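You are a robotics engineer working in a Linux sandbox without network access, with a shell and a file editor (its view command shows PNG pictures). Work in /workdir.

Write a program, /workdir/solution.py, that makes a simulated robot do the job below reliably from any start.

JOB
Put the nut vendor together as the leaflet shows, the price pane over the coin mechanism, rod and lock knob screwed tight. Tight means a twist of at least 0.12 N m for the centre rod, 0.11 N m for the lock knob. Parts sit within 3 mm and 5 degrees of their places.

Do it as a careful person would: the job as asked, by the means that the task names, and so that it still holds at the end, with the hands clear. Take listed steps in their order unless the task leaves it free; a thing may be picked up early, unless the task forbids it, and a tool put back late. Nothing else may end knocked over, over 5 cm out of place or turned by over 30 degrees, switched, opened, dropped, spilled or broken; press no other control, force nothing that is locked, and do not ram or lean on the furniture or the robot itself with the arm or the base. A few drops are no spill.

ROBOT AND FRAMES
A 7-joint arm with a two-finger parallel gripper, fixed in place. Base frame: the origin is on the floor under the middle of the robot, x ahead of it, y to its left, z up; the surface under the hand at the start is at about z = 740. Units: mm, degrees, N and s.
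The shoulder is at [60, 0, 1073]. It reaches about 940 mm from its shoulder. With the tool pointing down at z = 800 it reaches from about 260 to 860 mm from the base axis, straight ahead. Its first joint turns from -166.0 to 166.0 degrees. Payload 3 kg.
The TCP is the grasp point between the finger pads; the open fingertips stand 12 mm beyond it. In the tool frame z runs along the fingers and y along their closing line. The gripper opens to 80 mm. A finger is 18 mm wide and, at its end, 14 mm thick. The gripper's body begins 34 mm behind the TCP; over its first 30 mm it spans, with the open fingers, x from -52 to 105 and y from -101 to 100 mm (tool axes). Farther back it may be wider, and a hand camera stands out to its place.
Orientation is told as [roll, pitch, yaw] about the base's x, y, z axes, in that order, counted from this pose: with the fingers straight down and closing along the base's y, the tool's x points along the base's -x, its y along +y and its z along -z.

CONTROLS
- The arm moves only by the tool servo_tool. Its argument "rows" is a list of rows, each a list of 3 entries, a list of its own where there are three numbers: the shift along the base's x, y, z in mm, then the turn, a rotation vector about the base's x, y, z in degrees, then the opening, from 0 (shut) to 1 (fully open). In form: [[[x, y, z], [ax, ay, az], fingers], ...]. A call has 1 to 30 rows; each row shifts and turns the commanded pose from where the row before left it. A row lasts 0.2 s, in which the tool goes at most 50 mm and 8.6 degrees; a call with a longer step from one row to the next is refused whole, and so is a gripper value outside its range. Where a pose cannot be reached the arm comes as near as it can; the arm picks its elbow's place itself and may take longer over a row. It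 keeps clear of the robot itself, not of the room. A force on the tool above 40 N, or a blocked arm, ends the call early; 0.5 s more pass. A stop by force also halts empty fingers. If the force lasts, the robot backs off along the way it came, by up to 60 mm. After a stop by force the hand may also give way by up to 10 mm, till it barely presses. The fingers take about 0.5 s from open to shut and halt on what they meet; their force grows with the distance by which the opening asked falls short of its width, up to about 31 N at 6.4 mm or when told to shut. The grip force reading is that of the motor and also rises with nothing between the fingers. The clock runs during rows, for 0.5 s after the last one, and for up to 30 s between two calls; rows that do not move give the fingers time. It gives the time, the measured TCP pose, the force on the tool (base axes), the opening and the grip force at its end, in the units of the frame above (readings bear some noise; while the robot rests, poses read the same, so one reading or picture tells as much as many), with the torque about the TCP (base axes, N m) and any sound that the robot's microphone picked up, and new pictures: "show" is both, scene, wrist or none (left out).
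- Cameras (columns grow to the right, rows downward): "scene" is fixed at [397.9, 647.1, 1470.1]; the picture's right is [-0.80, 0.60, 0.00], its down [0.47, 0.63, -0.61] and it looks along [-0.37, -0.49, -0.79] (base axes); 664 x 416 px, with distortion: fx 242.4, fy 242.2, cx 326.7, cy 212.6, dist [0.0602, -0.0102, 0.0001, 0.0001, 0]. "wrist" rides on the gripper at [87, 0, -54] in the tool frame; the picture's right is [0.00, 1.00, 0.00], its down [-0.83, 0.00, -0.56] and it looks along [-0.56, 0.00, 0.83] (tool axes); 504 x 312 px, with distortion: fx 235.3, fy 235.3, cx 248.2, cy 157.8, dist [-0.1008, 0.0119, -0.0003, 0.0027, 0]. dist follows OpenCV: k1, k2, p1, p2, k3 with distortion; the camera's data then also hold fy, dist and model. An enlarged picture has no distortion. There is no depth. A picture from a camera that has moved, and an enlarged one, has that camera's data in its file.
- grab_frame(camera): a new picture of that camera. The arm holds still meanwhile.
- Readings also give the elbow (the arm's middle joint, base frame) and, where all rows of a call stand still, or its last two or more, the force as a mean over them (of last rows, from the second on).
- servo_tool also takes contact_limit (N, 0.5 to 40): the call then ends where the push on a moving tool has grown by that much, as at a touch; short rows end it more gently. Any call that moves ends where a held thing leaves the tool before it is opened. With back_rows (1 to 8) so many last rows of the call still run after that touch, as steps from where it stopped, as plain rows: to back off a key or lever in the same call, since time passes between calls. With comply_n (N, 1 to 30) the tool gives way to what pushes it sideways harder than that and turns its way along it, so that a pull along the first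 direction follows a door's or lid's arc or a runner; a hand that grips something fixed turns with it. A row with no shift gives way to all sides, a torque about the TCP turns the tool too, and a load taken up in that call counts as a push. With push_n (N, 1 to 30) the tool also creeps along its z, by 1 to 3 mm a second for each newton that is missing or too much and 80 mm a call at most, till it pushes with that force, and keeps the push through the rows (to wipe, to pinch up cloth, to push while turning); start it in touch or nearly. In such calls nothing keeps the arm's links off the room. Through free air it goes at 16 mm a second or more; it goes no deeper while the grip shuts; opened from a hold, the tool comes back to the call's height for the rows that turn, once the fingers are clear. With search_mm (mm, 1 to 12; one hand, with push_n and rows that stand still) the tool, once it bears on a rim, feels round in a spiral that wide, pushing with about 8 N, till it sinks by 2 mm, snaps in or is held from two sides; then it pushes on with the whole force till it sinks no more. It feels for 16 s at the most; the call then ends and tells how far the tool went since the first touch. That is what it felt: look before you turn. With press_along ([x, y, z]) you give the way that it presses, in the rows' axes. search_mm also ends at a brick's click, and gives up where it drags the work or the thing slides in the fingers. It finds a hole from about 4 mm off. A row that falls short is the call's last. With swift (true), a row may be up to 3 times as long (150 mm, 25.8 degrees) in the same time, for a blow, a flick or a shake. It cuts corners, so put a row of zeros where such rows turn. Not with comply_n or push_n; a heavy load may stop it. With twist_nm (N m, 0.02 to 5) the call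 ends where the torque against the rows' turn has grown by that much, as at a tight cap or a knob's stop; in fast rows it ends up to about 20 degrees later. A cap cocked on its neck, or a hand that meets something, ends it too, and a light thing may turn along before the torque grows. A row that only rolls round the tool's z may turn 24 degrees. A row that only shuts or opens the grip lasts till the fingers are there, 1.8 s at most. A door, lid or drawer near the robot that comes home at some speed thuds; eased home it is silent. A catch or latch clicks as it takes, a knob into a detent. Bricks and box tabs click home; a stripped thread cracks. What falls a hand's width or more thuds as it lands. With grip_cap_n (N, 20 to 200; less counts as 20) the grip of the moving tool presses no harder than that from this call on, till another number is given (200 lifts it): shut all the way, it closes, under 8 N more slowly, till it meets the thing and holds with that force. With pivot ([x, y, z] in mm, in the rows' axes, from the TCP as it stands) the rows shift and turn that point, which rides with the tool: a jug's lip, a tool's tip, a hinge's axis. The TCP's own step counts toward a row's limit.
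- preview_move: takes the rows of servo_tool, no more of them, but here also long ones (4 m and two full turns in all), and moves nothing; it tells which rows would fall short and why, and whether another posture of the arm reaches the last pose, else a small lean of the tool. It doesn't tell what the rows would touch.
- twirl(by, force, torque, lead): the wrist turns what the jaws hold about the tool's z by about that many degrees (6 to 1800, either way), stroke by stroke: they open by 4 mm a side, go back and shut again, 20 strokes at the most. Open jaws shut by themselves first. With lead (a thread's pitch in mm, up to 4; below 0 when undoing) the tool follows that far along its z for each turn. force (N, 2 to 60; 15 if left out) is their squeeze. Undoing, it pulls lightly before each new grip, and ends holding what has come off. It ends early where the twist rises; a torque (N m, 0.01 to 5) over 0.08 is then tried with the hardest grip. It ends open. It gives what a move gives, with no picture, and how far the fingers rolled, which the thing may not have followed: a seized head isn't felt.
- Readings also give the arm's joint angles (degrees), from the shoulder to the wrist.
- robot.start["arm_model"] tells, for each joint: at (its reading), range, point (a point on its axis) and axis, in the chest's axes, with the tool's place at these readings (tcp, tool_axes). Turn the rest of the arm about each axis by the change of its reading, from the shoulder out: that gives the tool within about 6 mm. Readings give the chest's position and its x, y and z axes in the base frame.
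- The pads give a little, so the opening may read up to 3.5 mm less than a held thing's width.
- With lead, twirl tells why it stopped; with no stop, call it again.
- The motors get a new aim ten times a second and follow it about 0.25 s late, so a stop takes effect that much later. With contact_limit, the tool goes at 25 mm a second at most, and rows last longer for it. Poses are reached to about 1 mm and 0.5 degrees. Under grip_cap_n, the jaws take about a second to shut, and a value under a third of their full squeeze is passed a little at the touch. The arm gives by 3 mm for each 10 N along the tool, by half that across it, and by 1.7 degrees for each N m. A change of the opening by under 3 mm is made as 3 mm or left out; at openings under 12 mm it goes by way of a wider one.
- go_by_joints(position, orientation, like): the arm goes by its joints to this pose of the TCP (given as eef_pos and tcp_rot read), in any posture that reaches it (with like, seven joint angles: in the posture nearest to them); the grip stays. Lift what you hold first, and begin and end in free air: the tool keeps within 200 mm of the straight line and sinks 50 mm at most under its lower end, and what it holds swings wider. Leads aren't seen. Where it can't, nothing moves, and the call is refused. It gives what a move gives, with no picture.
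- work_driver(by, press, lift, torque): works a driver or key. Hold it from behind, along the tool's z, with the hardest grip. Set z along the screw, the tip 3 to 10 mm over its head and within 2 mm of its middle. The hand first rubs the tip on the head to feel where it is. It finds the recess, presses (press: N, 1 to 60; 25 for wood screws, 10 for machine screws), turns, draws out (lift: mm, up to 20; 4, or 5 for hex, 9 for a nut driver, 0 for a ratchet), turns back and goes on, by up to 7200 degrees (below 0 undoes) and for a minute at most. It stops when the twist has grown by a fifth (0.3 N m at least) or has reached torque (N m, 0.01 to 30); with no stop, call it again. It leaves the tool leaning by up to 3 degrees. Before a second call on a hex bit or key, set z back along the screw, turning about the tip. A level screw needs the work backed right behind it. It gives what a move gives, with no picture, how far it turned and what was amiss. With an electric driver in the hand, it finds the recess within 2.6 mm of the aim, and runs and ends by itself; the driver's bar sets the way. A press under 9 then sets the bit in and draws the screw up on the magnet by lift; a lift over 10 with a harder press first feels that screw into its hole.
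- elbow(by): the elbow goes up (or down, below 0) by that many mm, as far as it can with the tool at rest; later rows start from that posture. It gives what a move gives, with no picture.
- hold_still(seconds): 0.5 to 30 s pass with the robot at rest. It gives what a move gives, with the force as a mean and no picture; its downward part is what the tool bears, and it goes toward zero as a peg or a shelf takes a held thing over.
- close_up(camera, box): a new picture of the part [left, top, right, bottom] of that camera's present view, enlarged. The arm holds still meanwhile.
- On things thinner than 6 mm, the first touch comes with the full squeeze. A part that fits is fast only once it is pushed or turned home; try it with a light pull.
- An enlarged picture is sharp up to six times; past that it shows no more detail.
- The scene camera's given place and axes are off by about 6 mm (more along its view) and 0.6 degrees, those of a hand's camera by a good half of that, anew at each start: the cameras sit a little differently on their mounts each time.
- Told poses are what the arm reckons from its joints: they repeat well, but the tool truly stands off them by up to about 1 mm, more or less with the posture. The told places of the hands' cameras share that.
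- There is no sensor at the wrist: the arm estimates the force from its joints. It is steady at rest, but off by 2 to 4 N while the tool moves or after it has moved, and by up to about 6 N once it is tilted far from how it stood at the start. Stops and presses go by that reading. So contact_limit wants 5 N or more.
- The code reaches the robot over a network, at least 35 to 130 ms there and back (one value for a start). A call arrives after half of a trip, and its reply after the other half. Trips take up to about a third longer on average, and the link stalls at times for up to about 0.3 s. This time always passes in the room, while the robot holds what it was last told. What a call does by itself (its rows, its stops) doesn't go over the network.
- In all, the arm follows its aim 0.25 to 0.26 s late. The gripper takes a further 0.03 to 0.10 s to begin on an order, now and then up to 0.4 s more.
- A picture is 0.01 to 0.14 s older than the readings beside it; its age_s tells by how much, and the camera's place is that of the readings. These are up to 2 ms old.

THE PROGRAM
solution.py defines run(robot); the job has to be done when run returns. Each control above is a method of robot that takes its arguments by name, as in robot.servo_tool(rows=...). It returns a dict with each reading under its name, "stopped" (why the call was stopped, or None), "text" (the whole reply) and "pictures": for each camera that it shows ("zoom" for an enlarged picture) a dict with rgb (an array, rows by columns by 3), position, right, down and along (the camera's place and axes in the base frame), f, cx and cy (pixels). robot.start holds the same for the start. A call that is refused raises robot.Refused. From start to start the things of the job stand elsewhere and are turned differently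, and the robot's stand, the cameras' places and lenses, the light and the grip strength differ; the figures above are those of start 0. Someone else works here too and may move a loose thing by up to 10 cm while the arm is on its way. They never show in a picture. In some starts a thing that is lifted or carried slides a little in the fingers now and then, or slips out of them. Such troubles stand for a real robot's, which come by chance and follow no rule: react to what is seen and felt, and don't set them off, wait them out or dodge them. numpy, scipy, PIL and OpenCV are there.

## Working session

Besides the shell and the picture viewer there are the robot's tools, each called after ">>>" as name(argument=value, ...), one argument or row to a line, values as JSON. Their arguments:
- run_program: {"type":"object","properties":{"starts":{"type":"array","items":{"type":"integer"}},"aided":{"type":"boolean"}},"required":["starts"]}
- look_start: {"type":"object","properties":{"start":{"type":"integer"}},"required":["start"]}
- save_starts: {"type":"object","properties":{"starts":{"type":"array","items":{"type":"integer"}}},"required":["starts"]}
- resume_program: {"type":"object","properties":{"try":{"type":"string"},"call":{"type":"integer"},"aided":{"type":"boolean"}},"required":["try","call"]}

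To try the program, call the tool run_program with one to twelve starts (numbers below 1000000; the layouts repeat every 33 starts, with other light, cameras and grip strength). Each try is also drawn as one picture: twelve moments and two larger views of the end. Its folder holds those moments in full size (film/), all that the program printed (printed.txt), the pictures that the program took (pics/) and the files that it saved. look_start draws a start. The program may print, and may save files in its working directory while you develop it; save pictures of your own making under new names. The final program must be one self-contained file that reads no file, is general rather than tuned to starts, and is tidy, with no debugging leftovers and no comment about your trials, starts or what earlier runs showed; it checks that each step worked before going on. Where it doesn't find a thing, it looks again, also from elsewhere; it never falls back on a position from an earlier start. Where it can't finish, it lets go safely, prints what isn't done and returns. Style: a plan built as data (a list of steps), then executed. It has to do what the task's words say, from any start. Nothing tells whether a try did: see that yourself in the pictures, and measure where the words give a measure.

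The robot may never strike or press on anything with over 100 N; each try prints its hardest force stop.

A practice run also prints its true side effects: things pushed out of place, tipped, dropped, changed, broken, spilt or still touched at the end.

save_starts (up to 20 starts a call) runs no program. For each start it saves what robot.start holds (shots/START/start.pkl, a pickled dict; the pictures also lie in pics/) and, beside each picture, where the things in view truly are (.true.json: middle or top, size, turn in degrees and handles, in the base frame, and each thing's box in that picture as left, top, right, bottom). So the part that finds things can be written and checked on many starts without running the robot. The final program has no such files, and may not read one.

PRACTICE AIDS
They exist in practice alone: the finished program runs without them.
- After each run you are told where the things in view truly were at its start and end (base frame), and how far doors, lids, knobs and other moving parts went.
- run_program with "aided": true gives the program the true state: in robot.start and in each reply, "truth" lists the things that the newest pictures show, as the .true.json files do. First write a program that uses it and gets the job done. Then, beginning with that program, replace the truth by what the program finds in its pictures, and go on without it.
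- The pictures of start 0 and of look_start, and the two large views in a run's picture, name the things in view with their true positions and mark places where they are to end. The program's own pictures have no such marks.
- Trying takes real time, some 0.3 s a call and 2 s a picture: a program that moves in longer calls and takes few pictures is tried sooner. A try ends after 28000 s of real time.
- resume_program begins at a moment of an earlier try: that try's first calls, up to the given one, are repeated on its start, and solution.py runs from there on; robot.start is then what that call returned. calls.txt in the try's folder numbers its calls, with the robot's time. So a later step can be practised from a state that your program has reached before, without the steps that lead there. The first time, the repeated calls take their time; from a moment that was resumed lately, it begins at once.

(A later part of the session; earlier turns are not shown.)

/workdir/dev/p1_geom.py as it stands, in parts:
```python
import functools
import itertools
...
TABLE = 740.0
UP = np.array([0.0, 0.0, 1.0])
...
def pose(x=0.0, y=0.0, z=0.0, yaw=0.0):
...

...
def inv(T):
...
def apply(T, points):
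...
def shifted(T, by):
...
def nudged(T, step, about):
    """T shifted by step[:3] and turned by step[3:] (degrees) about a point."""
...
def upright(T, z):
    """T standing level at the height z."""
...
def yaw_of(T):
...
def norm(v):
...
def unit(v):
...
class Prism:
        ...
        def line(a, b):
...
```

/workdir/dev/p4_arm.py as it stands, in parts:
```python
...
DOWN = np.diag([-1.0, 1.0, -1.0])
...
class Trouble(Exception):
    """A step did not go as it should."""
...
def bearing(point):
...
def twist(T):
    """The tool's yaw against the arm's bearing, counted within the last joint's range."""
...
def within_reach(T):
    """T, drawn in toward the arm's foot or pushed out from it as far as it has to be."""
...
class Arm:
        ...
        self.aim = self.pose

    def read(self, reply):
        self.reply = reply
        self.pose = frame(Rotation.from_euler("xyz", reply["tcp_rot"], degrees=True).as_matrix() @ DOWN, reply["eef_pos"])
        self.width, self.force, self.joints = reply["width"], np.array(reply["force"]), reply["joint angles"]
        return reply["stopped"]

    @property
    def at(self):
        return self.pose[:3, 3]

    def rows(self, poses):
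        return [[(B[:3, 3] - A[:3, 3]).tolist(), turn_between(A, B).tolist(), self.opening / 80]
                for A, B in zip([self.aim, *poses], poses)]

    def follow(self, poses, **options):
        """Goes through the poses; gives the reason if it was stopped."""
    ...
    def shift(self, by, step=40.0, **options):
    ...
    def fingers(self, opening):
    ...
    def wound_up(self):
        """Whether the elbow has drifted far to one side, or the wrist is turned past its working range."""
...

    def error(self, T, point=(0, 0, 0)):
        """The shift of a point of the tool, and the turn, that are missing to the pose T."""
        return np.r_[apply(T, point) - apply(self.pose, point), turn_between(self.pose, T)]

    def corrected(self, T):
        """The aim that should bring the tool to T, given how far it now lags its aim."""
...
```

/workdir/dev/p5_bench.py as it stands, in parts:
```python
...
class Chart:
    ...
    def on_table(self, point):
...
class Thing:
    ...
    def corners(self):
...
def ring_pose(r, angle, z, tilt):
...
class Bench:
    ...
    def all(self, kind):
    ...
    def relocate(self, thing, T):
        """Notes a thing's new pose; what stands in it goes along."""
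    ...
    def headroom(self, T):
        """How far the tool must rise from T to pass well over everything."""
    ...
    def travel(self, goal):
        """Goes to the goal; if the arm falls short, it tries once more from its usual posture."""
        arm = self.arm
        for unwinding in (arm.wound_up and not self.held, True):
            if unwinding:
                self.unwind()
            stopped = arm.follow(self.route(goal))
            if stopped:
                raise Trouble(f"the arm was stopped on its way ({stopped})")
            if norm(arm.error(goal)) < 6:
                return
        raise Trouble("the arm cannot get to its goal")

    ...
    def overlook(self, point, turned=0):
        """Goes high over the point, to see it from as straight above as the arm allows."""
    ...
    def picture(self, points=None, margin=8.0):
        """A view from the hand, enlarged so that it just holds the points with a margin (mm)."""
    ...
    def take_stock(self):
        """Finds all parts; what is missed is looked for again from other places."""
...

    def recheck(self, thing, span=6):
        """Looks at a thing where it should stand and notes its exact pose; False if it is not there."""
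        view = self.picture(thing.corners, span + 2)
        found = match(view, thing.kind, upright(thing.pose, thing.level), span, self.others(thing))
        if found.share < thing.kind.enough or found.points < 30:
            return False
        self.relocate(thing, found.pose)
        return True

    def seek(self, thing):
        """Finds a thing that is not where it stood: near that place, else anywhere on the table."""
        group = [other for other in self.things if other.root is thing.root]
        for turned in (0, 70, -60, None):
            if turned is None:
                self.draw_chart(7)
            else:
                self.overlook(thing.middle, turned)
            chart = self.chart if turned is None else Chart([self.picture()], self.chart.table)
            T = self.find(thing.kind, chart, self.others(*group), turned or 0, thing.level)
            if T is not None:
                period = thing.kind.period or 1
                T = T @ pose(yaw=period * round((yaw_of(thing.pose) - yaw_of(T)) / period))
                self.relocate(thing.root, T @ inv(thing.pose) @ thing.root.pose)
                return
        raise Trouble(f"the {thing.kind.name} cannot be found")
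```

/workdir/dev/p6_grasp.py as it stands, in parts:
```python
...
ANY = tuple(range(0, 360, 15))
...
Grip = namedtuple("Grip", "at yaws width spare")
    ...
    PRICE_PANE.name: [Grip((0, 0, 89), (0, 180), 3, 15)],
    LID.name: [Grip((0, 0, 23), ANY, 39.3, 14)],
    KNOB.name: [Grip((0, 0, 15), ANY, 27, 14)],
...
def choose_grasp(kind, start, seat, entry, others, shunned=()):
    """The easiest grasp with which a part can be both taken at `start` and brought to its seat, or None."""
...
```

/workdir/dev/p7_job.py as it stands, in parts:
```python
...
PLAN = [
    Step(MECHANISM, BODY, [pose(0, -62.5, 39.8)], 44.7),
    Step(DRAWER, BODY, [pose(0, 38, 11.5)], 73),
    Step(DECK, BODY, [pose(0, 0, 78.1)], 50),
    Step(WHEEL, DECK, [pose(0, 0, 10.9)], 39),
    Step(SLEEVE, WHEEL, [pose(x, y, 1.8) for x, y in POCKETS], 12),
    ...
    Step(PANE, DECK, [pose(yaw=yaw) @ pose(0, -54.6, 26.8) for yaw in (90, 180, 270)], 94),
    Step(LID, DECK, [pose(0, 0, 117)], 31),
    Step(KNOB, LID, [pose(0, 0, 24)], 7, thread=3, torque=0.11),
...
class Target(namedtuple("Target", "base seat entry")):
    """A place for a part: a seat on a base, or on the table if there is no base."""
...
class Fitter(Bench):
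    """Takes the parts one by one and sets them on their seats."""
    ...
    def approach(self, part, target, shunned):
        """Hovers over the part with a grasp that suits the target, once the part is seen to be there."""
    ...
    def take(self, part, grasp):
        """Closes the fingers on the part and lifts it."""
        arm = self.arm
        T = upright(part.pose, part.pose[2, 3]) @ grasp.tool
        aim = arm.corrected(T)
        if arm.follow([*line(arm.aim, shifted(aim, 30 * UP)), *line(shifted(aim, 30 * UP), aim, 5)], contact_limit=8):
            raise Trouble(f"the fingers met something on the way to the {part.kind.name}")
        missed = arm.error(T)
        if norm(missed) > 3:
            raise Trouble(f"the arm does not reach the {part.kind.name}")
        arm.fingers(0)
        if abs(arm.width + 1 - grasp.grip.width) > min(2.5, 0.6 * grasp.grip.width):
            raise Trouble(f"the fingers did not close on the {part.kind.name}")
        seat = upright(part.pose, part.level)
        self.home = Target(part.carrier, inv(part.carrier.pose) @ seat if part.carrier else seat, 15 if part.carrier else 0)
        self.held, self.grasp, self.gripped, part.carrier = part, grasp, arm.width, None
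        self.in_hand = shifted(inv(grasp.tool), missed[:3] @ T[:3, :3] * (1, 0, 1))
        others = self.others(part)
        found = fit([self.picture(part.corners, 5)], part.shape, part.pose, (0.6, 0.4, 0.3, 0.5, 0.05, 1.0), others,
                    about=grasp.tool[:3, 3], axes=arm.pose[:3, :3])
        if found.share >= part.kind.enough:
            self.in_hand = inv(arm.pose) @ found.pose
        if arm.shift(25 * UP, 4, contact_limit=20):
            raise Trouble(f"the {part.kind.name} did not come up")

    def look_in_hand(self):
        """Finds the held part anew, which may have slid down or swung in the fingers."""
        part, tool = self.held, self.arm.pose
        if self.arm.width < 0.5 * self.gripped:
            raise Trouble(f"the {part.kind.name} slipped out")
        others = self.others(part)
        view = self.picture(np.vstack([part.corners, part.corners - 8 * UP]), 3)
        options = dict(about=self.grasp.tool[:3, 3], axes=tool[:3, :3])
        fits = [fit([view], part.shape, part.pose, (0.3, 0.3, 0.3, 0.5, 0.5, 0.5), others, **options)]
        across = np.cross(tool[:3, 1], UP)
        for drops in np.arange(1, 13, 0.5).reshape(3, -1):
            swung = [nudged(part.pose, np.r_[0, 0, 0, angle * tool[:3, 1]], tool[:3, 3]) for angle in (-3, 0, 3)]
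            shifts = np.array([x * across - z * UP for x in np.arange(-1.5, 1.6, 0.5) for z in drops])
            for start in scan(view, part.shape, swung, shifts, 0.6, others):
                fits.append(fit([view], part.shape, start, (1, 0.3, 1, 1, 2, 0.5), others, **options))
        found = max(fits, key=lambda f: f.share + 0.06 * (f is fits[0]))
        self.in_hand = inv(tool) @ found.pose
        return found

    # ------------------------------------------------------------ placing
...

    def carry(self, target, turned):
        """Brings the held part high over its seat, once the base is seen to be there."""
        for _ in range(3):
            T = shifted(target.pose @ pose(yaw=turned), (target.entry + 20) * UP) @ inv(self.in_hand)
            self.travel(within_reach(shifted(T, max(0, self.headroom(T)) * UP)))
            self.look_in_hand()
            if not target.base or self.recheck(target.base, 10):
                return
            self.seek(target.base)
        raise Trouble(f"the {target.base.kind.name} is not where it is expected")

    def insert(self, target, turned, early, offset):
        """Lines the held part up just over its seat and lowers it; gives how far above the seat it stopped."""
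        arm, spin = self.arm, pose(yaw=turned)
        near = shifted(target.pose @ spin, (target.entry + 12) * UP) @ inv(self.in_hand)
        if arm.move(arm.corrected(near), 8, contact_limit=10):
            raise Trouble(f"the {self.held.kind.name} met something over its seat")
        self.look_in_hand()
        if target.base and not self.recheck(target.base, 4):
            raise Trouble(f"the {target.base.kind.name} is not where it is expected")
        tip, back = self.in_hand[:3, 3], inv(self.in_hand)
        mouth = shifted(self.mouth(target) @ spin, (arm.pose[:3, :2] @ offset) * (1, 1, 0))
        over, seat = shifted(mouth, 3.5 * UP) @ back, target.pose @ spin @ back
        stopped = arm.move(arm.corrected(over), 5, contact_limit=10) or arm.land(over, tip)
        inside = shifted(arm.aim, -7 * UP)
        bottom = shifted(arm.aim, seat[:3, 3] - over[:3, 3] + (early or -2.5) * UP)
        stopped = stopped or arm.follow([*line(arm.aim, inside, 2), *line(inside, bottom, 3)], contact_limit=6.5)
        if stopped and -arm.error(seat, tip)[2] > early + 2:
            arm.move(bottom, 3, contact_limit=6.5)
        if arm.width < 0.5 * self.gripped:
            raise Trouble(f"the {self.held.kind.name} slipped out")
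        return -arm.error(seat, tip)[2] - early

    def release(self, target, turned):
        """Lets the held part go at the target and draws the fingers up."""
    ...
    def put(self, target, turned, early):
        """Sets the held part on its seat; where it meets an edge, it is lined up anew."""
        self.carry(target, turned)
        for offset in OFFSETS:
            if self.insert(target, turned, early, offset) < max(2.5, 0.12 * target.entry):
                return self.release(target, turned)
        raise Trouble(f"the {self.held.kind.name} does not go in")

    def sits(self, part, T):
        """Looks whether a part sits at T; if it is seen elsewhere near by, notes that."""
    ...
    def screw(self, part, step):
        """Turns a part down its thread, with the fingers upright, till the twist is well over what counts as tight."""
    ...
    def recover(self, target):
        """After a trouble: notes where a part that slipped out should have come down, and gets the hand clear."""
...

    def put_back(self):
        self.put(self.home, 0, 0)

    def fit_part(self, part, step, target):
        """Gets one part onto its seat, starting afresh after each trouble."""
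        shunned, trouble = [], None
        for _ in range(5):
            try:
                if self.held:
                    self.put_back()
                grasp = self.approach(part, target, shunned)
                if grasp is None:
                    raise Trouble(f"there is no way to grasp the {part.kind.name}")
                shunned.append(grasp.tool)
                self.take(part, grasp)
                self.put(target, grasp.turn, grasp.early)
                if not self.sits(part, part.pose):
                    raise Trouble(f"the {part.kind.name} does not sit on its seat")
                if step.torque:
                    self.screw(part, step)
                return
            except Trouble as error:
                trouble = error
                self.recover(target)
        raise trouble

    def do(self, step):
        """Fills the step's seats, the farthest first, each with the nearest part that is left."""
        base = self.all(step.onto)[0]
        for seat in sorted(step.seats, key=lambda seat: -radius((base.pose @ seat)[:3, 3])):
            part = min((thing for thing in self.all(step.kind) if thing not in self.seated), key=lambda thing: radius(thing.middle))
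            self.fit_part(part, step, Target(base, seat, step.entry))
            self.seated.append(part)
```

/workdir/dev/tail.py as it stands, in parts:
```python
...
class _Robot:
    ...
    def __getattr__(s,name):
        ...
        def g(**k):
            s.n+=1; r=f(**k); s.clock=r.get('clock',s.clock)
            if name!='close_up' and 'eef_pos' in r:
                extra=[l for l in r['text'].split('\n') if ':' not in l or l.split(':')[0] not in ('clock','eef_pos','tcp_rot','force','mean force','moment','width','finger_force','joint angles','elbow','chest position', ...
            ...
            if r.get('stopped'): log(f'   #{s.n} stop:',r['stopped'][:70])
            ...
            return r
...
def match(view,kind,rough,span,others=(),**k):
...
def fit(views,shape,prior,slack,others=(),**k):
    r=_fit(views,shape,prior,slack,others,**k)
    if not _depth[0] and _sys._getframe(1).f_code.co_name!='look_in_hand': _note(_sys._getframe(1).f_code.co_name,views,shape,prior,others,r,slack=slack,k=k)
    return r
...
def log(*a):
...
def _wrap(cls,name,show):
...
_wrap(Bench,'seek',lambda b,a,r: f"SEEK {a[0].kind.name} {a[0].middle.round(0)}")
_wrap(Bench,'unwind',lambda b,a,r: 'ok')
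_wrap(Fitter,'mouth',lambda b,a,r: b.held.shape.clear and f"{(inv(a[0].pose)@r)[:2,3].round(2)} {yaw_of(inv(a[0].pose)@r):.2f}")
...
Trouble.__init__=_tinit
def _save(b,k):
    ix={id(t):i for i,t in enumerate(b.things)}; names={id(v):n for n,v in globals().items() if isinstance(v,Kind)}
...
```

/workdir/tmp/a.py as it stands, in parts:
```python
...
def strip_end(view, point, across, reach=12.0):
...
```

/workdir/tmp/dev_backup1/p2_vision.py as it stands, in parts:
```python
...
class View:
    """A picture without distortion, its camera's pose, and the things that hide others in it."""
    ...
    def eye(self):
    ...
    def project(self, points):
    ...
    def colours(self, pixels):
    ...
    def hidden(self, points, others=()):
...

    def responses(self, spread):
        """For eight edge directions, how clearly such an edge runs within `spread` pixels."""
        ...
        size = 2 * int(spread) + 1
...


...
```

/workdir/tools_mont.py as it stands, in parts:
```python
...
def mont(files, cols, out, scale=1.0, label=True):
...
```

```bash
cd /workdir && python3 - <<'E'
p='dev/p2_vision.py'; s=open(p).read()
s=s.replace('''    def responses(self, spread):''','''    def strip_end(self, point, across, reach=10.0):
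        """Where a strip 3 mm wide ends that should end at the point: the normal of the plane through that end and the eye."""
        along = unit(np.cross(across, point - self.eye))
        middles = point + np.arange(-reach, reach, 0.1)[:, None] * along
        lanes = np.array([-0.9, -0.3, 0.3, 0.9]) + np.array([[0], [-3.6], [3.6]])
        profile = cv2.blur(self.colours(self.project(middles[:, None, None] + lanes[..., None] * across)).mean(2), (1, 5))
        slope, middles = norm(profile[4:] - profile[:-4]), middles[2:-2]
        clarity = slope[:, 0] / (slope[:, 0] + 1.5 * slope[:, 1:].sum(1) + 20)
        end = middles[np.argmax(clarity * (1.2 + np.exp(-(norm(middles - point) / 2) ** 2)))]
        return unit(np.cross(across, end - self.eye))

    def responses(self, spread):''')
open(p,'w').write(s)

p='dev/p4_arm.py'; s=open(p).read()
a=s.index("    @property\n    def wound_up"); b=s.index("    def error(self")
s=s[:a]+'''    def wound_up(self, limit):
        """Whether the elbow has drifted to one side by more than the limit, or the wrist is past its working range."""
        drift = np.abs([self.joints[0] - bearing(self.at), self.joints[2]]).max()
        return drift > limit or not -105 < twist(self.pose) < 195 or abs(self.joints[6] + twist(self.pose)) > 120

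    def unwind(self, T):
        """Goes by the joints to a pose in free air, with the elbow straight up; in stages, if that is too wide a swing."""
        angles = Rotation.from_matrix(T[:3, :3] @ DOWN).as_euler("xyz", degrees=True).tolist()
        usual = np.array([bearing(T[:3, 3]), 0, 0, 120, 0, 60, -twist(T)])
        share = 1.0
        for _ in range(8):
            try:
                like = self.joints + share * (usual - self.joints)
                self.read(self.robot.go_by_joints(position=T[:3, 3].tolist(), orientation=angles, like=like.tolist()))
            except self.robot.Refused:
                share /= 2
                continue
            self.aim = self.pose
            if share == 1:
                return
            share = 1.0

'''+s[b:]
open(p,'w').write(s)

p='dev/p5_bench.py'; s=open(p).read()
s=s.replace("for unwinding in (arm.wound_up and not self.held, True):","for unwinding in (arm.wound_up(80 if self.held else 50), True):")
s=s.replace('''    def recheck(self, thing, span=6):
        """Looks at a thing where it should stand and notes its exact pose; False if it is not there."""
        view = self.picture(thing.corners, span + 2)
        found = match(view, thing.kind, upright(thing.pose, thing.level), span, self.others(thing))
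        if found.share < thing.kind.enough or found.points < 30:
            return False
        self.relocate(thing, found.pose)
        return True
''','''    def recheck(self, thing, span=6):
        """Looks at a thing where it should stand and notes its exact pose; False if it is not there, None if it is hidden."""
        view = self.picture(thing.corners, span + 2)
        found = match(view, thing.kind, upright(thing.pose, thing.level), span, self.others(thing))
        if found.points < 40:
            return None
        if found.share >= thing.kind.enough:
            self.relocate(thing, found.pose)
        return found.share >= thing.kind.enough

    def locate(self, thing):
        """Makes sure where a thing stands, with a free view of it."""
        self.overlook(thing.middle)
        if not self.recheck(thing, 12):
            self.seek(thing)

    def free_places(self, part):
        """Places on the table within easy reach where the part has room, the roomiest first."""
        places = [ring_pose(r, angle, TABLE, 0)[:3, 3] for r in (400, 460, 520, 580, 640) for angle in range(-100, 101, 8)]
        size = norm(part.shape.corners[:, :2]).max()
        places = [at for at in places if all(self.chart.on_table(at + (size + 30) * way) for way in (*np.eye(3), *-np.eye(3)))]

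        def room(at):
            inside = [(apply(inv(T), at), shape) for shape, T in self.others(part)]
            return min(norm(np.maximum(np.maximum(shape.low - q, q - shape.high), 0)[:2]) for q, shape in inside) - size

        return sorted((at for at in places if room(at) > 15), key=lambda at: norm(at - part.middle) / 10 - min(room(at), 90))
''')
open(p,'w').write(s)

p='dev/p6_grasp.py'; s=open(p).read()
s=s.replace("LID.name: [Grip((0, 0, 23), ANY, 39.3, 14)]","LID.name: [Grip((0, 0, 23), (0, 90, 180, 270), 39.3, 14)]")
open(p,'w').write(s)

p='dev/p7_job.py'; s=open(p).read()
s=s.replace("pose(0, 0, 117)], 31)","pose(0, 0, 113.8)], 34)")
s=s.replace('''        others = self.others(part)
        found = fit([self.picture(part.corners, 5)], part.shape, part.pose, (0.6, 0.4, 0.3, 0.5, 0.05, 1.0), others,
                    about=grasp.tool[:3, 3], axes=arm.pose[:3, :3])
        if found.share >= part.kind.enough:
            self.in_hand = inv(arm.pose) @ found.pose
''','''        others = self.others(part)
        if not part.shape.clear:
            found = fit([self.picture(part.corners, 5)], part.shape, part.pose, (0.6, 0.4, 0.3, 0.5, 0.05, 1.0), others,
                        about=grasp.tool[:3, 3], axes=arm.pose[:3, :3])
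            if found.share >= part.kind.enough:
                self.in_hand = inv(arm.pose) @ found.pose
''')
s=s.replace('''    def look_in_hand(self):
        """Finds the held part anew, which may have slid down or swung in the fingers."""
        part, tool = self.held, self.arm.pose
        if self.arm.width < 0.5 * self.gripped:
            raise Trouble(f"the {part.kind.name} slipped out")
        others = self.others(part)
''','''    def check_hold(self):
        if self.arm.width < 0.5 * self.gripped:
            raise Trouble(f"the {self.held.kind.name} slipped out")

    def look_at_pane(self):
        """Finds the held pane, which the camera sees edge-on, by its two nearer corners."""
        pane, tool = self.held, self.arm.pose
        T = tool @ inv(self.grasp.tool)
        ways = np.array([T[:3, 0], T[:3, 2]])
        side = np.sign(T[:3, 0] @ tool[:3, 0]) * pane.shape.high[0]
        views, rows, errors = [], list(np.diag([1, 0.25, 1.0])), [0, 0, 0]
        for corner in apply(T, [(side, 0, 0), (side, 0, pane.shape.high[2])]):
            views.append(self.picture(corner[None], 14))
            normal = views[-1].strip_end(corner, T[:3, 1]) / 0.15
            rows.append(np.r_[ways @ normal, np.radians(np.cross(T[:3, 1], corner - tool[:3, 3]) @ normal)])
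            errors.append((views[-1].eye - corner) @ normal)
        values = np.linalg.lstsq(np.array(rows), np.array(errors), rcond=None)[0]
        T = nudged(T, np.r_[values[:2] @ ways, values[2] * T[:3, 1]], tool[:3, 3])
        return fit(views, pane.shape, T, (0, 0.4, 0, 0.3, 0, 0.3), about=self.grasp.tool[:3, 3], axes=T[:3, :3])

    def look_at_part(self):
        """Finds the held part, which may have slid down or swung in the fingers."""
        part, tool = self.held, self.arm.pose
        others = self.others(part)
''')
s=s.replace('''        found = max(fits, key=lambda f: f.share + 0.06 * (f is fits[0]))
        self.in_hand = inv(tool) @ found.pose
        return found
''','''        return max(fits, key=lambda f: f.share + 0.06 * (f is fits[0]))

    def look_in_hand(self):
        self.check_hold()
        found = self.look_at_pane() if self.held.shape.clear else self.look_at_part()
        self.in_hand = inv(self.arm.pose) @ found.pose
        return found
''')
a=s.index("    def carry(self"); b=s.index("        tip, back = ")
s=s[:a]+'''    def lookout(self, target, turned):
        """A pose high over the seat, so far aside that the held part neither hides its base nor shows against it."""
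        T = shifted(target.pose @ pose(yaw=turned), (target.entry + 20) * UP) @ inv(self.in_hand)
        if self.held.shape.clear:
            aside = 35 * unit((target.pose - target.base.pose)[:3, 3] * (1, 1, 0))
        else:
            aside = min(0, 30 - apply(self.in_hand, self.held.shape.corners)[:, 0].max()) * unit(T[:3, 0] * (1, 1, 0))
        rise = max(0, self.headroom(T), self.headroom(shifted(T, aside)))
        return within_reach(shifted(T, aside + rise * UP)), within_reach(shifted(T, rise * UP))

    def insert(self, target, turned, early, offset):
        """Lines the held part up just over its seat and lowers it; gives how far above the seat it stopped."""
        arm, spin = self.arm, pose(yaw=turned)
        lookout, high = self.lookout(target, turned)
        self.travel(lookout)
        self.look_in_hand()
        if target.base and not self.recheck(target.base, 10):
            raise Trouble(f"the {target.base.kind.name} is not where it is expected")
        near = arm.corrected(shifted(target.pose @ spin, (target.entry + 12) * UP) @ inv(self.in_hand))
        if arm.follow([*line(arm.aim, high, 8), *line(high, near, 8)], contact_limit=10):
            raise Trouble(f"the {self.held.kind.name} met something over its seat")
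        if not self.held.shape.clear:
            self.look_in_hand()
        if target.base and self.recheck(target.base, 4) is False:
            raise Trouble(f"the {target.base.kind.name} is not where it is expected")
'''+s[b:]
s=s.replace('''        if arm.width < 0.5 * self.gripped:
            raise Trouble(f"the {self.held.kind.name} slipped out")
        return -arm''','''        self.check_hold()
        return -arm''')
s=s.replace('''        self.carry(target, turned)
''','')
a=s.index("    def put_back(self"); b=s.index("    def do(self")
s=s[:a]+'''    def put_back(self):
        self.put(self.home, 0, 0)

    def halfway(self, part, target):
        """A place on the table where the part can be set down, to be taken with a grasp that suits the target."""
        others = self.others(part)
        for at, yaw in itertools.product(self.free_places(part)[:4], range(0, 360, 45)):
            T = pose(*at, yaw)
            if choose_grasp(part.kind, part.pose, T, 0, others) and choose_grasp(part.kind, T, target.pose, target.entry, others):
                return Target(None, T, 0)
        return None

    def bring(self, part, target, shunned):
        """Takes the part and sets it on the target; False if no one grasp serves for both."""
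        grasp = self.approach(part, target, shunned)
        if grasp:
            shunned.append(grasp.tool)
            self.take(part, grasp)
            self.put(target, grasp.turn, grasp.early)
        return grasp is not None

    def fit_part(self, part, step, target):
        """Gets one part onto its seat, starting afresh after each trouble."""
        shunned, trouble = [], None
        for _ in range(5):
            try:
                if self.held:
                    self.put_back()
                if trouble:
                    self.locate(target.base)
                if not self.bring(part, target, shunned):
                    halfway = None if part.shape.clear else self.halfway(part, target)
                    if not (halfway and self.bring(part, halfway, []) and self.bring(part, target, [])):
                        raise Trouble(f"there is no way to grasp the {part.kind.name}")
                if not self.sits(part, part.pose):
                    raise Trouble(f"the {part.kind.name} does not sit on its seat")
                if step.torque:
                    self.screw(part, step)
                return
            except Trouble as error:
                trouble = error
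                self.recover(target)
        raise trouble

'''+s[b:]
s+='''
    def stand_clear(self):
        """Sets down what is still held and raises the hand over everything."""
        if self.held:
            with contextlib.suppress(Trouble):
                self.put_back()
        if self.held:
            with contextlib.suppress(Trouble):
                self.lay_down()
        self.arm.shift(max(0, self.headroom(self.arm.aim) + 60) * UP, 8, contact_limit=15)

    def lay_down(self):
        """Lowers the held part onto a free place of the table till it touches, and lets it go."""
        part, arm = self.held, self.arm
        for at in self.free_places(part)[:1]:
            self.travel(pose(*at + 30 * UP, yaw_of(part.pose)) @ inv(self.in_hand))
        arm.shift((TABLE - (arm.pose @ self.in_hand)[2, 3] - 3) * UP, 4, contact_limit=6.5)
        self.release(Target(None, arm.pose @ self.in_hand, 0), 0)


def run(robot):
    fitter, done = Fitter(robot), 0
    try:
        fitter.take_stock()
        for step in PLAN:
            fitter.do(step)
            done += 1
    except Trouble as trouble:
        print(f"Stopped: {trouble}.")
    fitter.stand_clear()
    if done < len(PLAN):
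        print("Not done:", ", ".join(step.kind.name for step in PLAN[done:]))
    else:
        print("The nut vendor is put together; the rod and the lock knob are screwed tight.")
'''
open(p,'w').write(s)
p='dev/p1_geom.py'; s=open(p).read(); s=s.replace("import functools","import contextlib\nimport functools",1); open(p,'w').write(s)

p='dev/tail.py'; s=open(p).read()
s=s.replace("f_code.co_name!='look_in_hand'","f_code.co_name not in ('look_at_part','look_at_pane')")
s=s.replace("            s.n+=1; r=f(**k); s.clock","            s.n+=1\n            try: r=f(**k)\n            except s.Refused as e: log('   REFUSED',name,str(e)[:300]); raise\n            s.clock")
s=s.replace("_wrap(Bench,'unwind',lambda b,a,r: 'ok')","_wrap(Bench,'unwind',lambda b,a,r: str(np.round(b.arm.joints)))\n_wrap(Fitter,'halfway',lambda b,a,r: f\"HALFWAY {r and r.pose[:3,3].round()}\")")
s=s.replace("def _save(b,k):","""_se=View.strip_end
def _strip_end(v,point,across,*a):
    n=_se(v,point,across,*a); s=(v.eye-point)@n; im=np.ascontiguousarray(v.rgb[:,:,::-1]).copy()
    for q,c in ((point,(0,0,255)),(point+s*n,(0,255,255))):
        for y in (-3,3): cv2.circle(im,tuple(np.round(v.project(q+y*across)).astype(int).tolist()),2,c,-1)
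    cv2.putText(im,f'{v.n} {s:.2f}',(3,14),0,0.5,(0,255,255),1); _os.makedirs('dbg',exist_ok=True); cv2.imwrite(f'dbg/{v.n:04d}_end.jpg',im); log('    end',v.n,round(s,2)); return n
View.strip_end=_strip_end
def _save(b,k):""")
open(p,'w').write(s)
E
cp runs/028_start3/state9.pkl tmp/s3_p9.pkl; echo /workdir/tmp/s3_p9.pkl > resume.txt; ./build.sh t_job.py; sed -n '366,371p' runs/028_start3/calls.txt; grep STEP runs/028_start3/log.txt
```

```text
366 734.2 s servo_tool
367 735.0 s servo_tool
368 737.6 s servo_tool
369 737.7 s close_up
370 745.3 s servo_tool
371 746.3 s servo_tool
STEP 8 price pane after call 337 clock 692 real 47
STEP 9 clear pane after call 369 clock 738 real 124
STEP 10 lid after call 597 clock 978 real 624
```

```bash
cd /workdir && echo /workdir/tmp/s3_pane.pkl > resume.txt
```

```text
(no output)
```

>>> resume_program(
  try="027_start3",
  call=336,
  aided=true,
)

```text
start 3: the program ran to its end; ended at 1001 s after 195 calls; force stops 1, the hardest at 40 N; side effects: none; picture: runs/029_start3/film.png
truly, at the start (base frame, mm): coin drawer middle [550.0, 66.0, 775.0], turned 151.0 degrees; coin mechanism middle [444.0, 221.0, 762.0], turned 15.0 degrees; hopper deck middle [408.0, 525.0, 761.0], turned -39.0 degrees; portion wheel middle [343.0, 383.0, 752.0], turned -45.0 degrees; portion sleeve middle [118.0, 498.0, 750.0], turned 170.0 degrees; portion sleeve middle [383.0, 316.0, 750.0], turned 134.0 degrees; portion sleeve middle [72.0, 561.0, 750.0], turned 107.0 degrees; chute cover middle [231.0, 417.0, 750.0], turned 114.0 degrees; corner post middle [872.0, 157.0, 800.0], turned -74.0 degrees; corner post middle [887.0, 103.0, 800.0], turned -74.0 degrees; corner post middle [920.0, 171.0, 800.0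], turned -74.0 degrees; corner post middle [935.0, 118.0, 800.0], turned -74.0 degrees; clear pane middle [766.0, 311.0, 791.0], turned -34.0 degrees; clear pane middle [746.0, 281.0, 791.0], turned -34.0 degrees; clear pane middle [726.0, 251.0, 791.0], turned -34.0 degrees; price pane middle [706.0, 221.0, 791.0], turned -34.0 degrees
truly, at the end (base frame, mm): coin mechanism middle [450.0, 287.0, 802.0], turned -49.0 degrees; hopper deck middle [498.0, 329.0, 840.0], turned -49.0 degrees; portion wheel middle [499.0, 328.0, 841.0], turned -46.0 degrees; chute cover middle [484.0, 316.0, 863.0], turned -49.0 degrees; corner post middle [421.0, 334.0, 884.0], turned -48.0 degrees; corner post middle [504.0, 406.0, 884.0], turned -139.0 degrees; corner post middle [493.0, 251.0, 884.0], turned 41.0 degrees; corner post middle [575.0, 323.0, 884.0], turned 41.0 degrees; clear pane middle [463.0, 370.0, 891.0], turned -139.0 degrees; clear pane middle [534.0, 287.0, 891.0], turned 41.0 degrees; clear pane middle [539.0, 365.0, 891.0], turned 131.0 degrees; price pane middle [457.0, 293.0, 891.0], turned 131.0 degrees; vendor lid middle [498.0, 327.0, 943.0], turned 41.0 degrees; lock knob middle [498.0, 328.0, 970.0], turned 77.0 degrees; vendor body middle [493.0, 323.0, 804.0], turned -49.0 degrees
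TROUBLE the arm was stopped on its way (stopped in row 6: the force on the tool passed its limit at 40 N (the readings are from after the stop); the commanded pose is now the measured one)
TROUBLE the lock knob did not come up
TROUBLE the arm was stopped on its way (stopped in row 4: the held thing left the tool; the commanded pose is now the measured one)
TROUBLE the lock knob did not come up
TROUBLE the lock knob met something over its seat
GAVE UP at step 11 the lock knob met something over its seat
```

```bash
cd /workdir; grep -v " sits " runs/029_start3/log.txt | cut -c1-170
```

```text
STEP 8 price pane after call 337 clock 692 real 1
    340 recheck PANE_RACK 0.88/793 at [735.9 263.9 739.9] -33.7 d [ 0.46 -0.16 -0.23] [ 0.  -0.  -0.1]
  #340 approach cost 5.3 at(0, 0, 89) tilt 0 tw -52>101 st 595 early 0
  #343 take width 2.3 F[-2.1 -1.1 -0.5]
    end 346 0.2
    end 347 -0.1
    347 inhand PANE 0.83/136 at [467.7 269.7 958.4] 135.2 d [ 0.58 -0.01  0.35] [ 0.  -0.2 -0. ]
    348 recheck DECK 0.79/462 at [532.1 333.  817.3] -45.0 d [ 0.68 -0.22  0.01] [ 0.   0.  -0.1]
    350 recheck DECK 0.85/404 at [532.1 333.1 817.5] -44.9 d [0.03 0.07 0.18] [0.  0.1 0.1]
    351 mouth POST 0.59/210 at [455.1 333.2 828.6] -44.8 d [0.24 0.27 0.12] [ 0.3 -0.3  0.1]
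    352 mouth POST 0.90/192 at [532.  255.8 828.6] 45.1 d [-0.25 -0.05  0.29] [-0.   0.  -0.1]
  #352 mouth [-0.13 -0.27] 0.16
  #354 land [-0.23 -0.07 -0.17  0.07 -0.3   0.17]
   #356 stop: stopped in row 6: the force on the tool changed by as much as was aske
  #356 insert left 1.0 off(0, 0) F[-1.1  0.1  1.9]
STEP 9 clear pane after call 360 clock 734 real 61
    363 recheck PANE_RACK 0.91/802 at [736.1 263.9 739.5] -33.6 d [ 0.25 -0.02 -0.64] [ 0. -0.  0.]
  #363 approach cost 5.4 at(0, 0, 89) tilt 0 tw -54>99 st 624 early 0
  #366 take width 2.3 F[-1.7 -1.3 -0.6]
    end 369 -0.6
    end 370 1.5
    370 inhand PANE 0.46/136 at [595.4 397.8 957.4] 134.8 d [-0.16  0.96 -1.22] [ 0.7  0.4 -0.3]
    371 recheck DECK 0.79/466 at [531.9 333.2 817. ] -44.9 d [-0.16  0.17 -0.26] [ 0. -0.  0.]
    373 recheck DECK 0.83/409 at [532.3 333.2 817.4] -44.9 d [ 0.37 -0.06  0.06] [ 0.1  0.  -0.1]
    374 mouth POST 0.87/181 at [609.6 333.4 828.7] 45.1 d [0.1  0.19 0.48] [ 0.2 -0.1 -0. ]
    375 mouth POST 0.75/236 at [531.9 410.  828.3] -135.4 d [-0.34 -0.34 -0.08] [ 0.1  0.  -0.5]
  #375 mouth [-0.09  0.41] 0.21
  #376 land [-0.06  0.17 -0.8   0.06 -0.   -0.02]
   #378 stop: stopped in row 6: the force on the tool changed by as much as was aske
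  #378 insert left -0.6 off(0, 0) F[-1.9 -0.2  1.7]
    384 recheck PANE_RACK 0.97/802 at [735.8 263.9 739.6] -33.6 d [-0.3  -0.03 -0.46] [ 0.1 -0.   0. ]
  #384 approach cost 5.2 at(0, 0, 89) tilt 0 tw -56>15 st 653 early 0
  #387 take width 2.3 F[ 0.1  0.1 -1.1]
    end 389 -0.5
    end 390 0.6
    390 inhand PANE 0.75/136 at [596.8 269.  957.8] 45.0 d [ 0.9   0.19 -0.45] [ 0.2 -0.4  0. ]
    391 recheck DECK 0.78/445 at [532.4 333.2 817. ] -44.9 d [ 0.07  0.02 -0.25] [-0.1  0.1  0.1]
    393 recheck DECK 0.76/449 at [532.4 333.  817. ] -44.9 d [ 0.06 -0.16 -0.25] [-0.1  0.  -0.1]
    394 mouth POST 0.81/184 at [532.4 255.9 828.4] 45.2 d [-0.16  0.11  0.41] [0.3 0.1 0.2]
    395 mouth POST 0.65/208 at [609.7 333.1 828.1] 45.5 d [ 0.08 -0.08  0.15] [ 0.1 -0.1  0.4]
  #395 mouth [-0.27 -0.29] 0.09
  #400 land [ 0.16 -0.03 -0.32  0.21 -0.29 -0.05]
   #402 stop: stopped in row 6: the force on the tool changed by as much as was aske
  #402 insert left 0.8 off(0, 0) F[-0.1 -0.5  1.3]
    408 recheck PANE_RACK 0.98/793 at [736.1 264.1 739.7] -33.6 d [ 0.31  0.27 -0.36] [ 0.1 -0.1 -0. ]
  #408 approach cost 5.7 at(0, 0, 89) tilt 8 tw 123>4 st 668 early 0
  #411 take width 2.3 F[-0.6 -0.6 -1.8]
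    end 413 1.7
    end 414 -0.2
    414 inhand PANE 0.35/138 at [469.6 397.7 958.5] -134.1 d [1.38 1.54 0.45] [ 0.6 -0.8  0.5]
    415 recheck DECK 0.68/561 at [531.8 332.9 817.4] -44.9 d [-0.67 -0.17  0.09] [ 0.1 -0.   0. ]
    417 recheck DECK 0.64/436 at [532.1 332.9 817.2] -45.0 d [ 0.34  0.   -0.11] [ 0.  -0.  -0.1]
    418 mouth POST 0.77/214 at [532.  410.2 828.4] -135.7 d [-0.07  0.17  0.28] [ 0.3 -0.1 -0.7]
    419 mouth POST 0.82/152 at [454.8 332.8 828.2] -45.0 d [-0.04 -0.01  0.17] [-0.  0.  0.]
  #419 mouth [0.24 0.03] -0.04
  #425 land [ 0.28 -0.21 -0.47  0.05 -0.08  0.28]
   #427 stop: stopped in row 6: the force on the tool changed by as much as was aske
  #427 insert left 2.0 off(0, 0) F[-1.2  0.3  1.3]
STEP 10 lid after call 431 clock 858 real 283
    433 recheck LID 0.88/395 at [241.6 620.4 739.2] 70.1 d [0.61 0.3  0.09] [-0.   0.  -0.1]
  #433 approach cost 0.7 at(0, 0, 23) tilt 0 tw -4>10 st 568 early 0
    436 take LID 0.87/367 at [241.8 620.1 739.1] 70.1 d [ 0.33 -0.43  0.2 ] [-0.1 -0.2  0.1]
  #437 take width 39.7 F[-1.2 -0.5 -2.1]
    439 inhand LID 0.84/369 at [558.2 358.3 984.7] 45.3 d [ 0.27  0.62 -0.08] [0.2 0.1 0.1]
    440 recheck DECK 0.62/157 at [532.7 333.3 817.3] -44.6 d [ 0.58  0.44 -0.01] [-0.   0.   0.4]
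    442 inhand LID 0.82/368 at [532.  333.8 976.9] 45.3 d [-0.18 -0.28 -0.17] [-0.1 -0.  -0.1]
    443 recheck DECK 0.70/214 at [531.9 333.1 817.2] -45.2 d [-0.8  -0.25 -0.06] [-0.  -0.  -0.6]
  #449 land [-0.18  0.26  0.75 -0.06  0.09 -0.03]
   #450 stop: stopped in row 16: the force on the tool changed by as much as was ask
  #450 insert left 0.1 off(0, 0) F[-1.5 -0.2  0. ]
STEP 11 lock knob after call 454 clock 893 real 332
    456 recheck KNOB 0.99/99 at [631.4 127.6 739.5] 40.0 d [ 1.51 -0.83 -0.45] [-0.   0.1  0. ]
  #456 approach cost 2.3 at(0, 0, 15) tilt 0 tw -3>-5 st 510 early 0
    459 take KNOB 1.00/99 at [631.6 127.1 739.7] 40.1 d [ 0.04 -0.09 -0.12] [0.2 0.1 0. ]
  #460 take width 26.6 F[-1.9 -0.1 -1. ]
    462 inhand KNOB 0.98/99 at [531.2 332.7 984.3] 59.4 d [-0.24 -0.39 -0.38] [ 0.1  0.1 -0. ]
    463 recheck LID 0.79/369 at [531.9 333.  930.9] 44.8 d [ 0.   -0.03 -0.18] [-0.  0.  0.]
    465 inhand KNOB 0.99/99 at [532.5 333.  973.9] 59.9 d [ 0.27 -0.01 -0.09] [-0.1 -0.1 -0. ]
    466 recheck LID 0.85/356 at [532.1 333.1 931.1] 44.8 d [ 0.18  0.01 -0.03] [0. 0. 0.]
  #472 land [-0.59 -0.31 -0.02 -0.21  0.06 -0.11]
   #473 stop: stopped in row 4: the force on the tool changed by as much as was aske
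   #474 stop: stopped in row 3: the force on the tool changed by as much as was aske
  #474 insert JAM left 4.2 off(0, 0) F[-4.3 -2.8 -2.6]
   #475 stop: stopped in row 6: the force on the tool passed its limit at 40 N (the 
TROUBLE the arm was stopped on its way (stopped in row 6: the force on the tool passed its limit at 40 N (the readings are from after the stop); the commanded pose is now
    479 recheck LID 0.94/336 at [531.8 333.9 930.6] 43.9 d [-0.26  0.81 -0.52] [-0.   0.  -0.9]
    481 recheck KNOB 0.94/99 at [533.9 334.4 959. ] 43.7 d [2.15 0.57 3.88] [ 0.2 -0.1 -0.2]
  #481 approach cost 1.8 at(0, 0, 15) tilt 0 tw 24>-6 st 503 early 0
    484 take KNOB 0.95/99 at [533.5 333.9 959.3] 43.9 d [-0.25 -1.17  0.15] [-0. -0. -0.]
   #485 stop: stopped in row 6: the force on the tool changed by as much as was aske
TROUBLE the lock knob did not come up
   #486 stop: stopped in row 3: the force on the tool changed by as much as was aske
   #487 stop: stopped in row 4: the held thing left the tool; the commanded pose is 
TROUBLE the arm was stopped on its way (stopped in row 4: the held thing left the tool; the commanded pose is now the measured one)
    491 recheck LID 0.94/324 at [531.6 333.7 930.9] 44.0 d [-0.17 -0.11 -0.22] [-0.   0.   0.1]
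    493 recheck KNOB 0.95/99 at [533.  334.4 959.2] 43.8 d [-0.78  0.07  3.55] [ 0.2  0.  -0.2]
  #493 approach cost 2.1 at(0, 0, 15) tilt 0 tw 69>-6 st 503 early 0
    496 take KNOB 0.99/99 at [533.1 334.1 959.5] 44.0 d [ 0.79 -0.67  0.43] [ 0.  -0.1 -0. ]
   #497 stop: stopped in row 4: the force on the tool changed by as much as was aske
TROUBLE the lock knob did not come up
   #498 stop: stopped in row 3: the force on the tool changed by as much as was aske
    500 inhand KNOB 0.99/99 at [533.7 333.9 990.5] 43.9 d [-0.06 -0.27 -0.27] [ 0.1 -0.1  0. ]
    501 recheck LID 0.58/388 at [523.6 330.4 931. ] 43.9 d [-8.07 -3.31 -0.05] [-0.  -0.  -0.1]
    503 inhand KNOB 0.99/99 at [525.2 330.8 983.1] 44.4 d [ 0.09  0.09 -0.19] [-0.  -0.2 -0. ]
    504 recheck LID 0.59/356 at [516.7 328.3 931.1] 44.3 d [-6.87 -2.13 -0.  ] [-0.   0.   0.4]
  #510 land [-0.1  -0.13 -0.3  -0.02 -0.04 -0.05]
   #511 stop: stopped in row 9: the force on the tool changed by as much as was aske
   #512 stop: stopped in row 3: the force on the tool changed by as much as was aske
  #512 insert JAM left 4.4 off(0, 0) F[ -0.3   0.8 -26.3]
    514 inhand KNOB 0.98/99 at [518.7 328.8 988.7] 44.3 d [ 0.18 -0.11 -0.65] [ 0.2 -0.1 -0. ]
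    515 recheck LID 0.57/381 at [508.5 325.2 931. ] 43.9 d [-8.24 -3.12 -0.06] [-0.  -0.  -0.4]
    517 inhand KNOB 0.96/99 at [509.7 325.4 982.5] 43.8 d [ 0.26  0.2  -0.45] [-0.1 -0.1  0. ]
    518 recheck LID 0.50/350 at [509.2 330.2 931.2] 43.2 d [0.77 4.99 0.13] [-0.  -0.  -0.7]
  #521 land [-0.03  0.04 -0.67 -0.17  0.17 -0.01]
   #522 stop: stopped in row 9: the force on the tool changed by as much as was aske
   #523 stop: stopped in row 2: the force on the tool changed by as much as was aske
  #523 insert JAM left 4.2 off(0, 0) F[ -1.9   1.8 -24.5]
    525 inhand KNOB 0.96/99 at [510.4 330.7 989.8] 42.9 d [-0.12 -0.19 -0.08] [ 0.  -0.2 -0. ]
    526 recheck LID 0.52/387 at [499.9 327.6 931.1] 42.0 d [-9.34 -2.61  0.05] [-0.  -0.  -1.2]
   #527 stop: stopped in row 3: the force on the tool changed by as much as was aske
TROUBLE the lock knob met something over its seat
```

View /workdir/runs/029_start3/film.png

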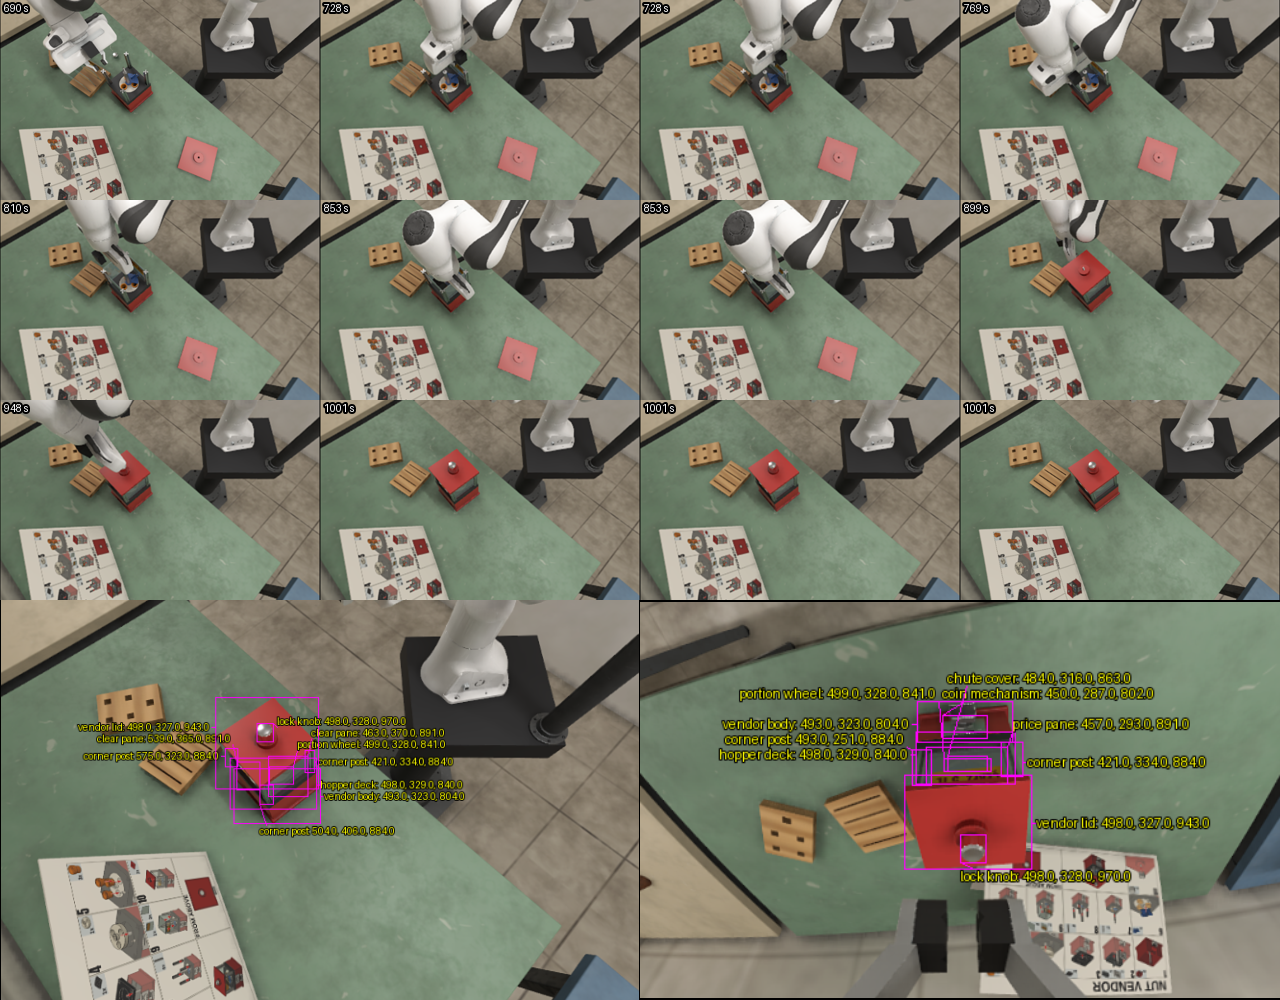

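```bash
cd /workdir; python3 - <<'E'
import sys,glob; sys.path.insert(0,'/workdir')
from tools_mont import *
f=[]
for a in (346,369,389,413): f+=[f'/workdir/runs/029_start3/dbg/{a:04d}_end.jpg',f'/workdir/runs/029_start3/dbg/{a+1:04d}_end.jpg',f'/workdir/runs/029_start3/dbg/{a+1:04d}_inhand_PANE.jpg']
mont(f,3,'/workdir/tmp/m.png',1,False)
E
```

```text
(no output)
```

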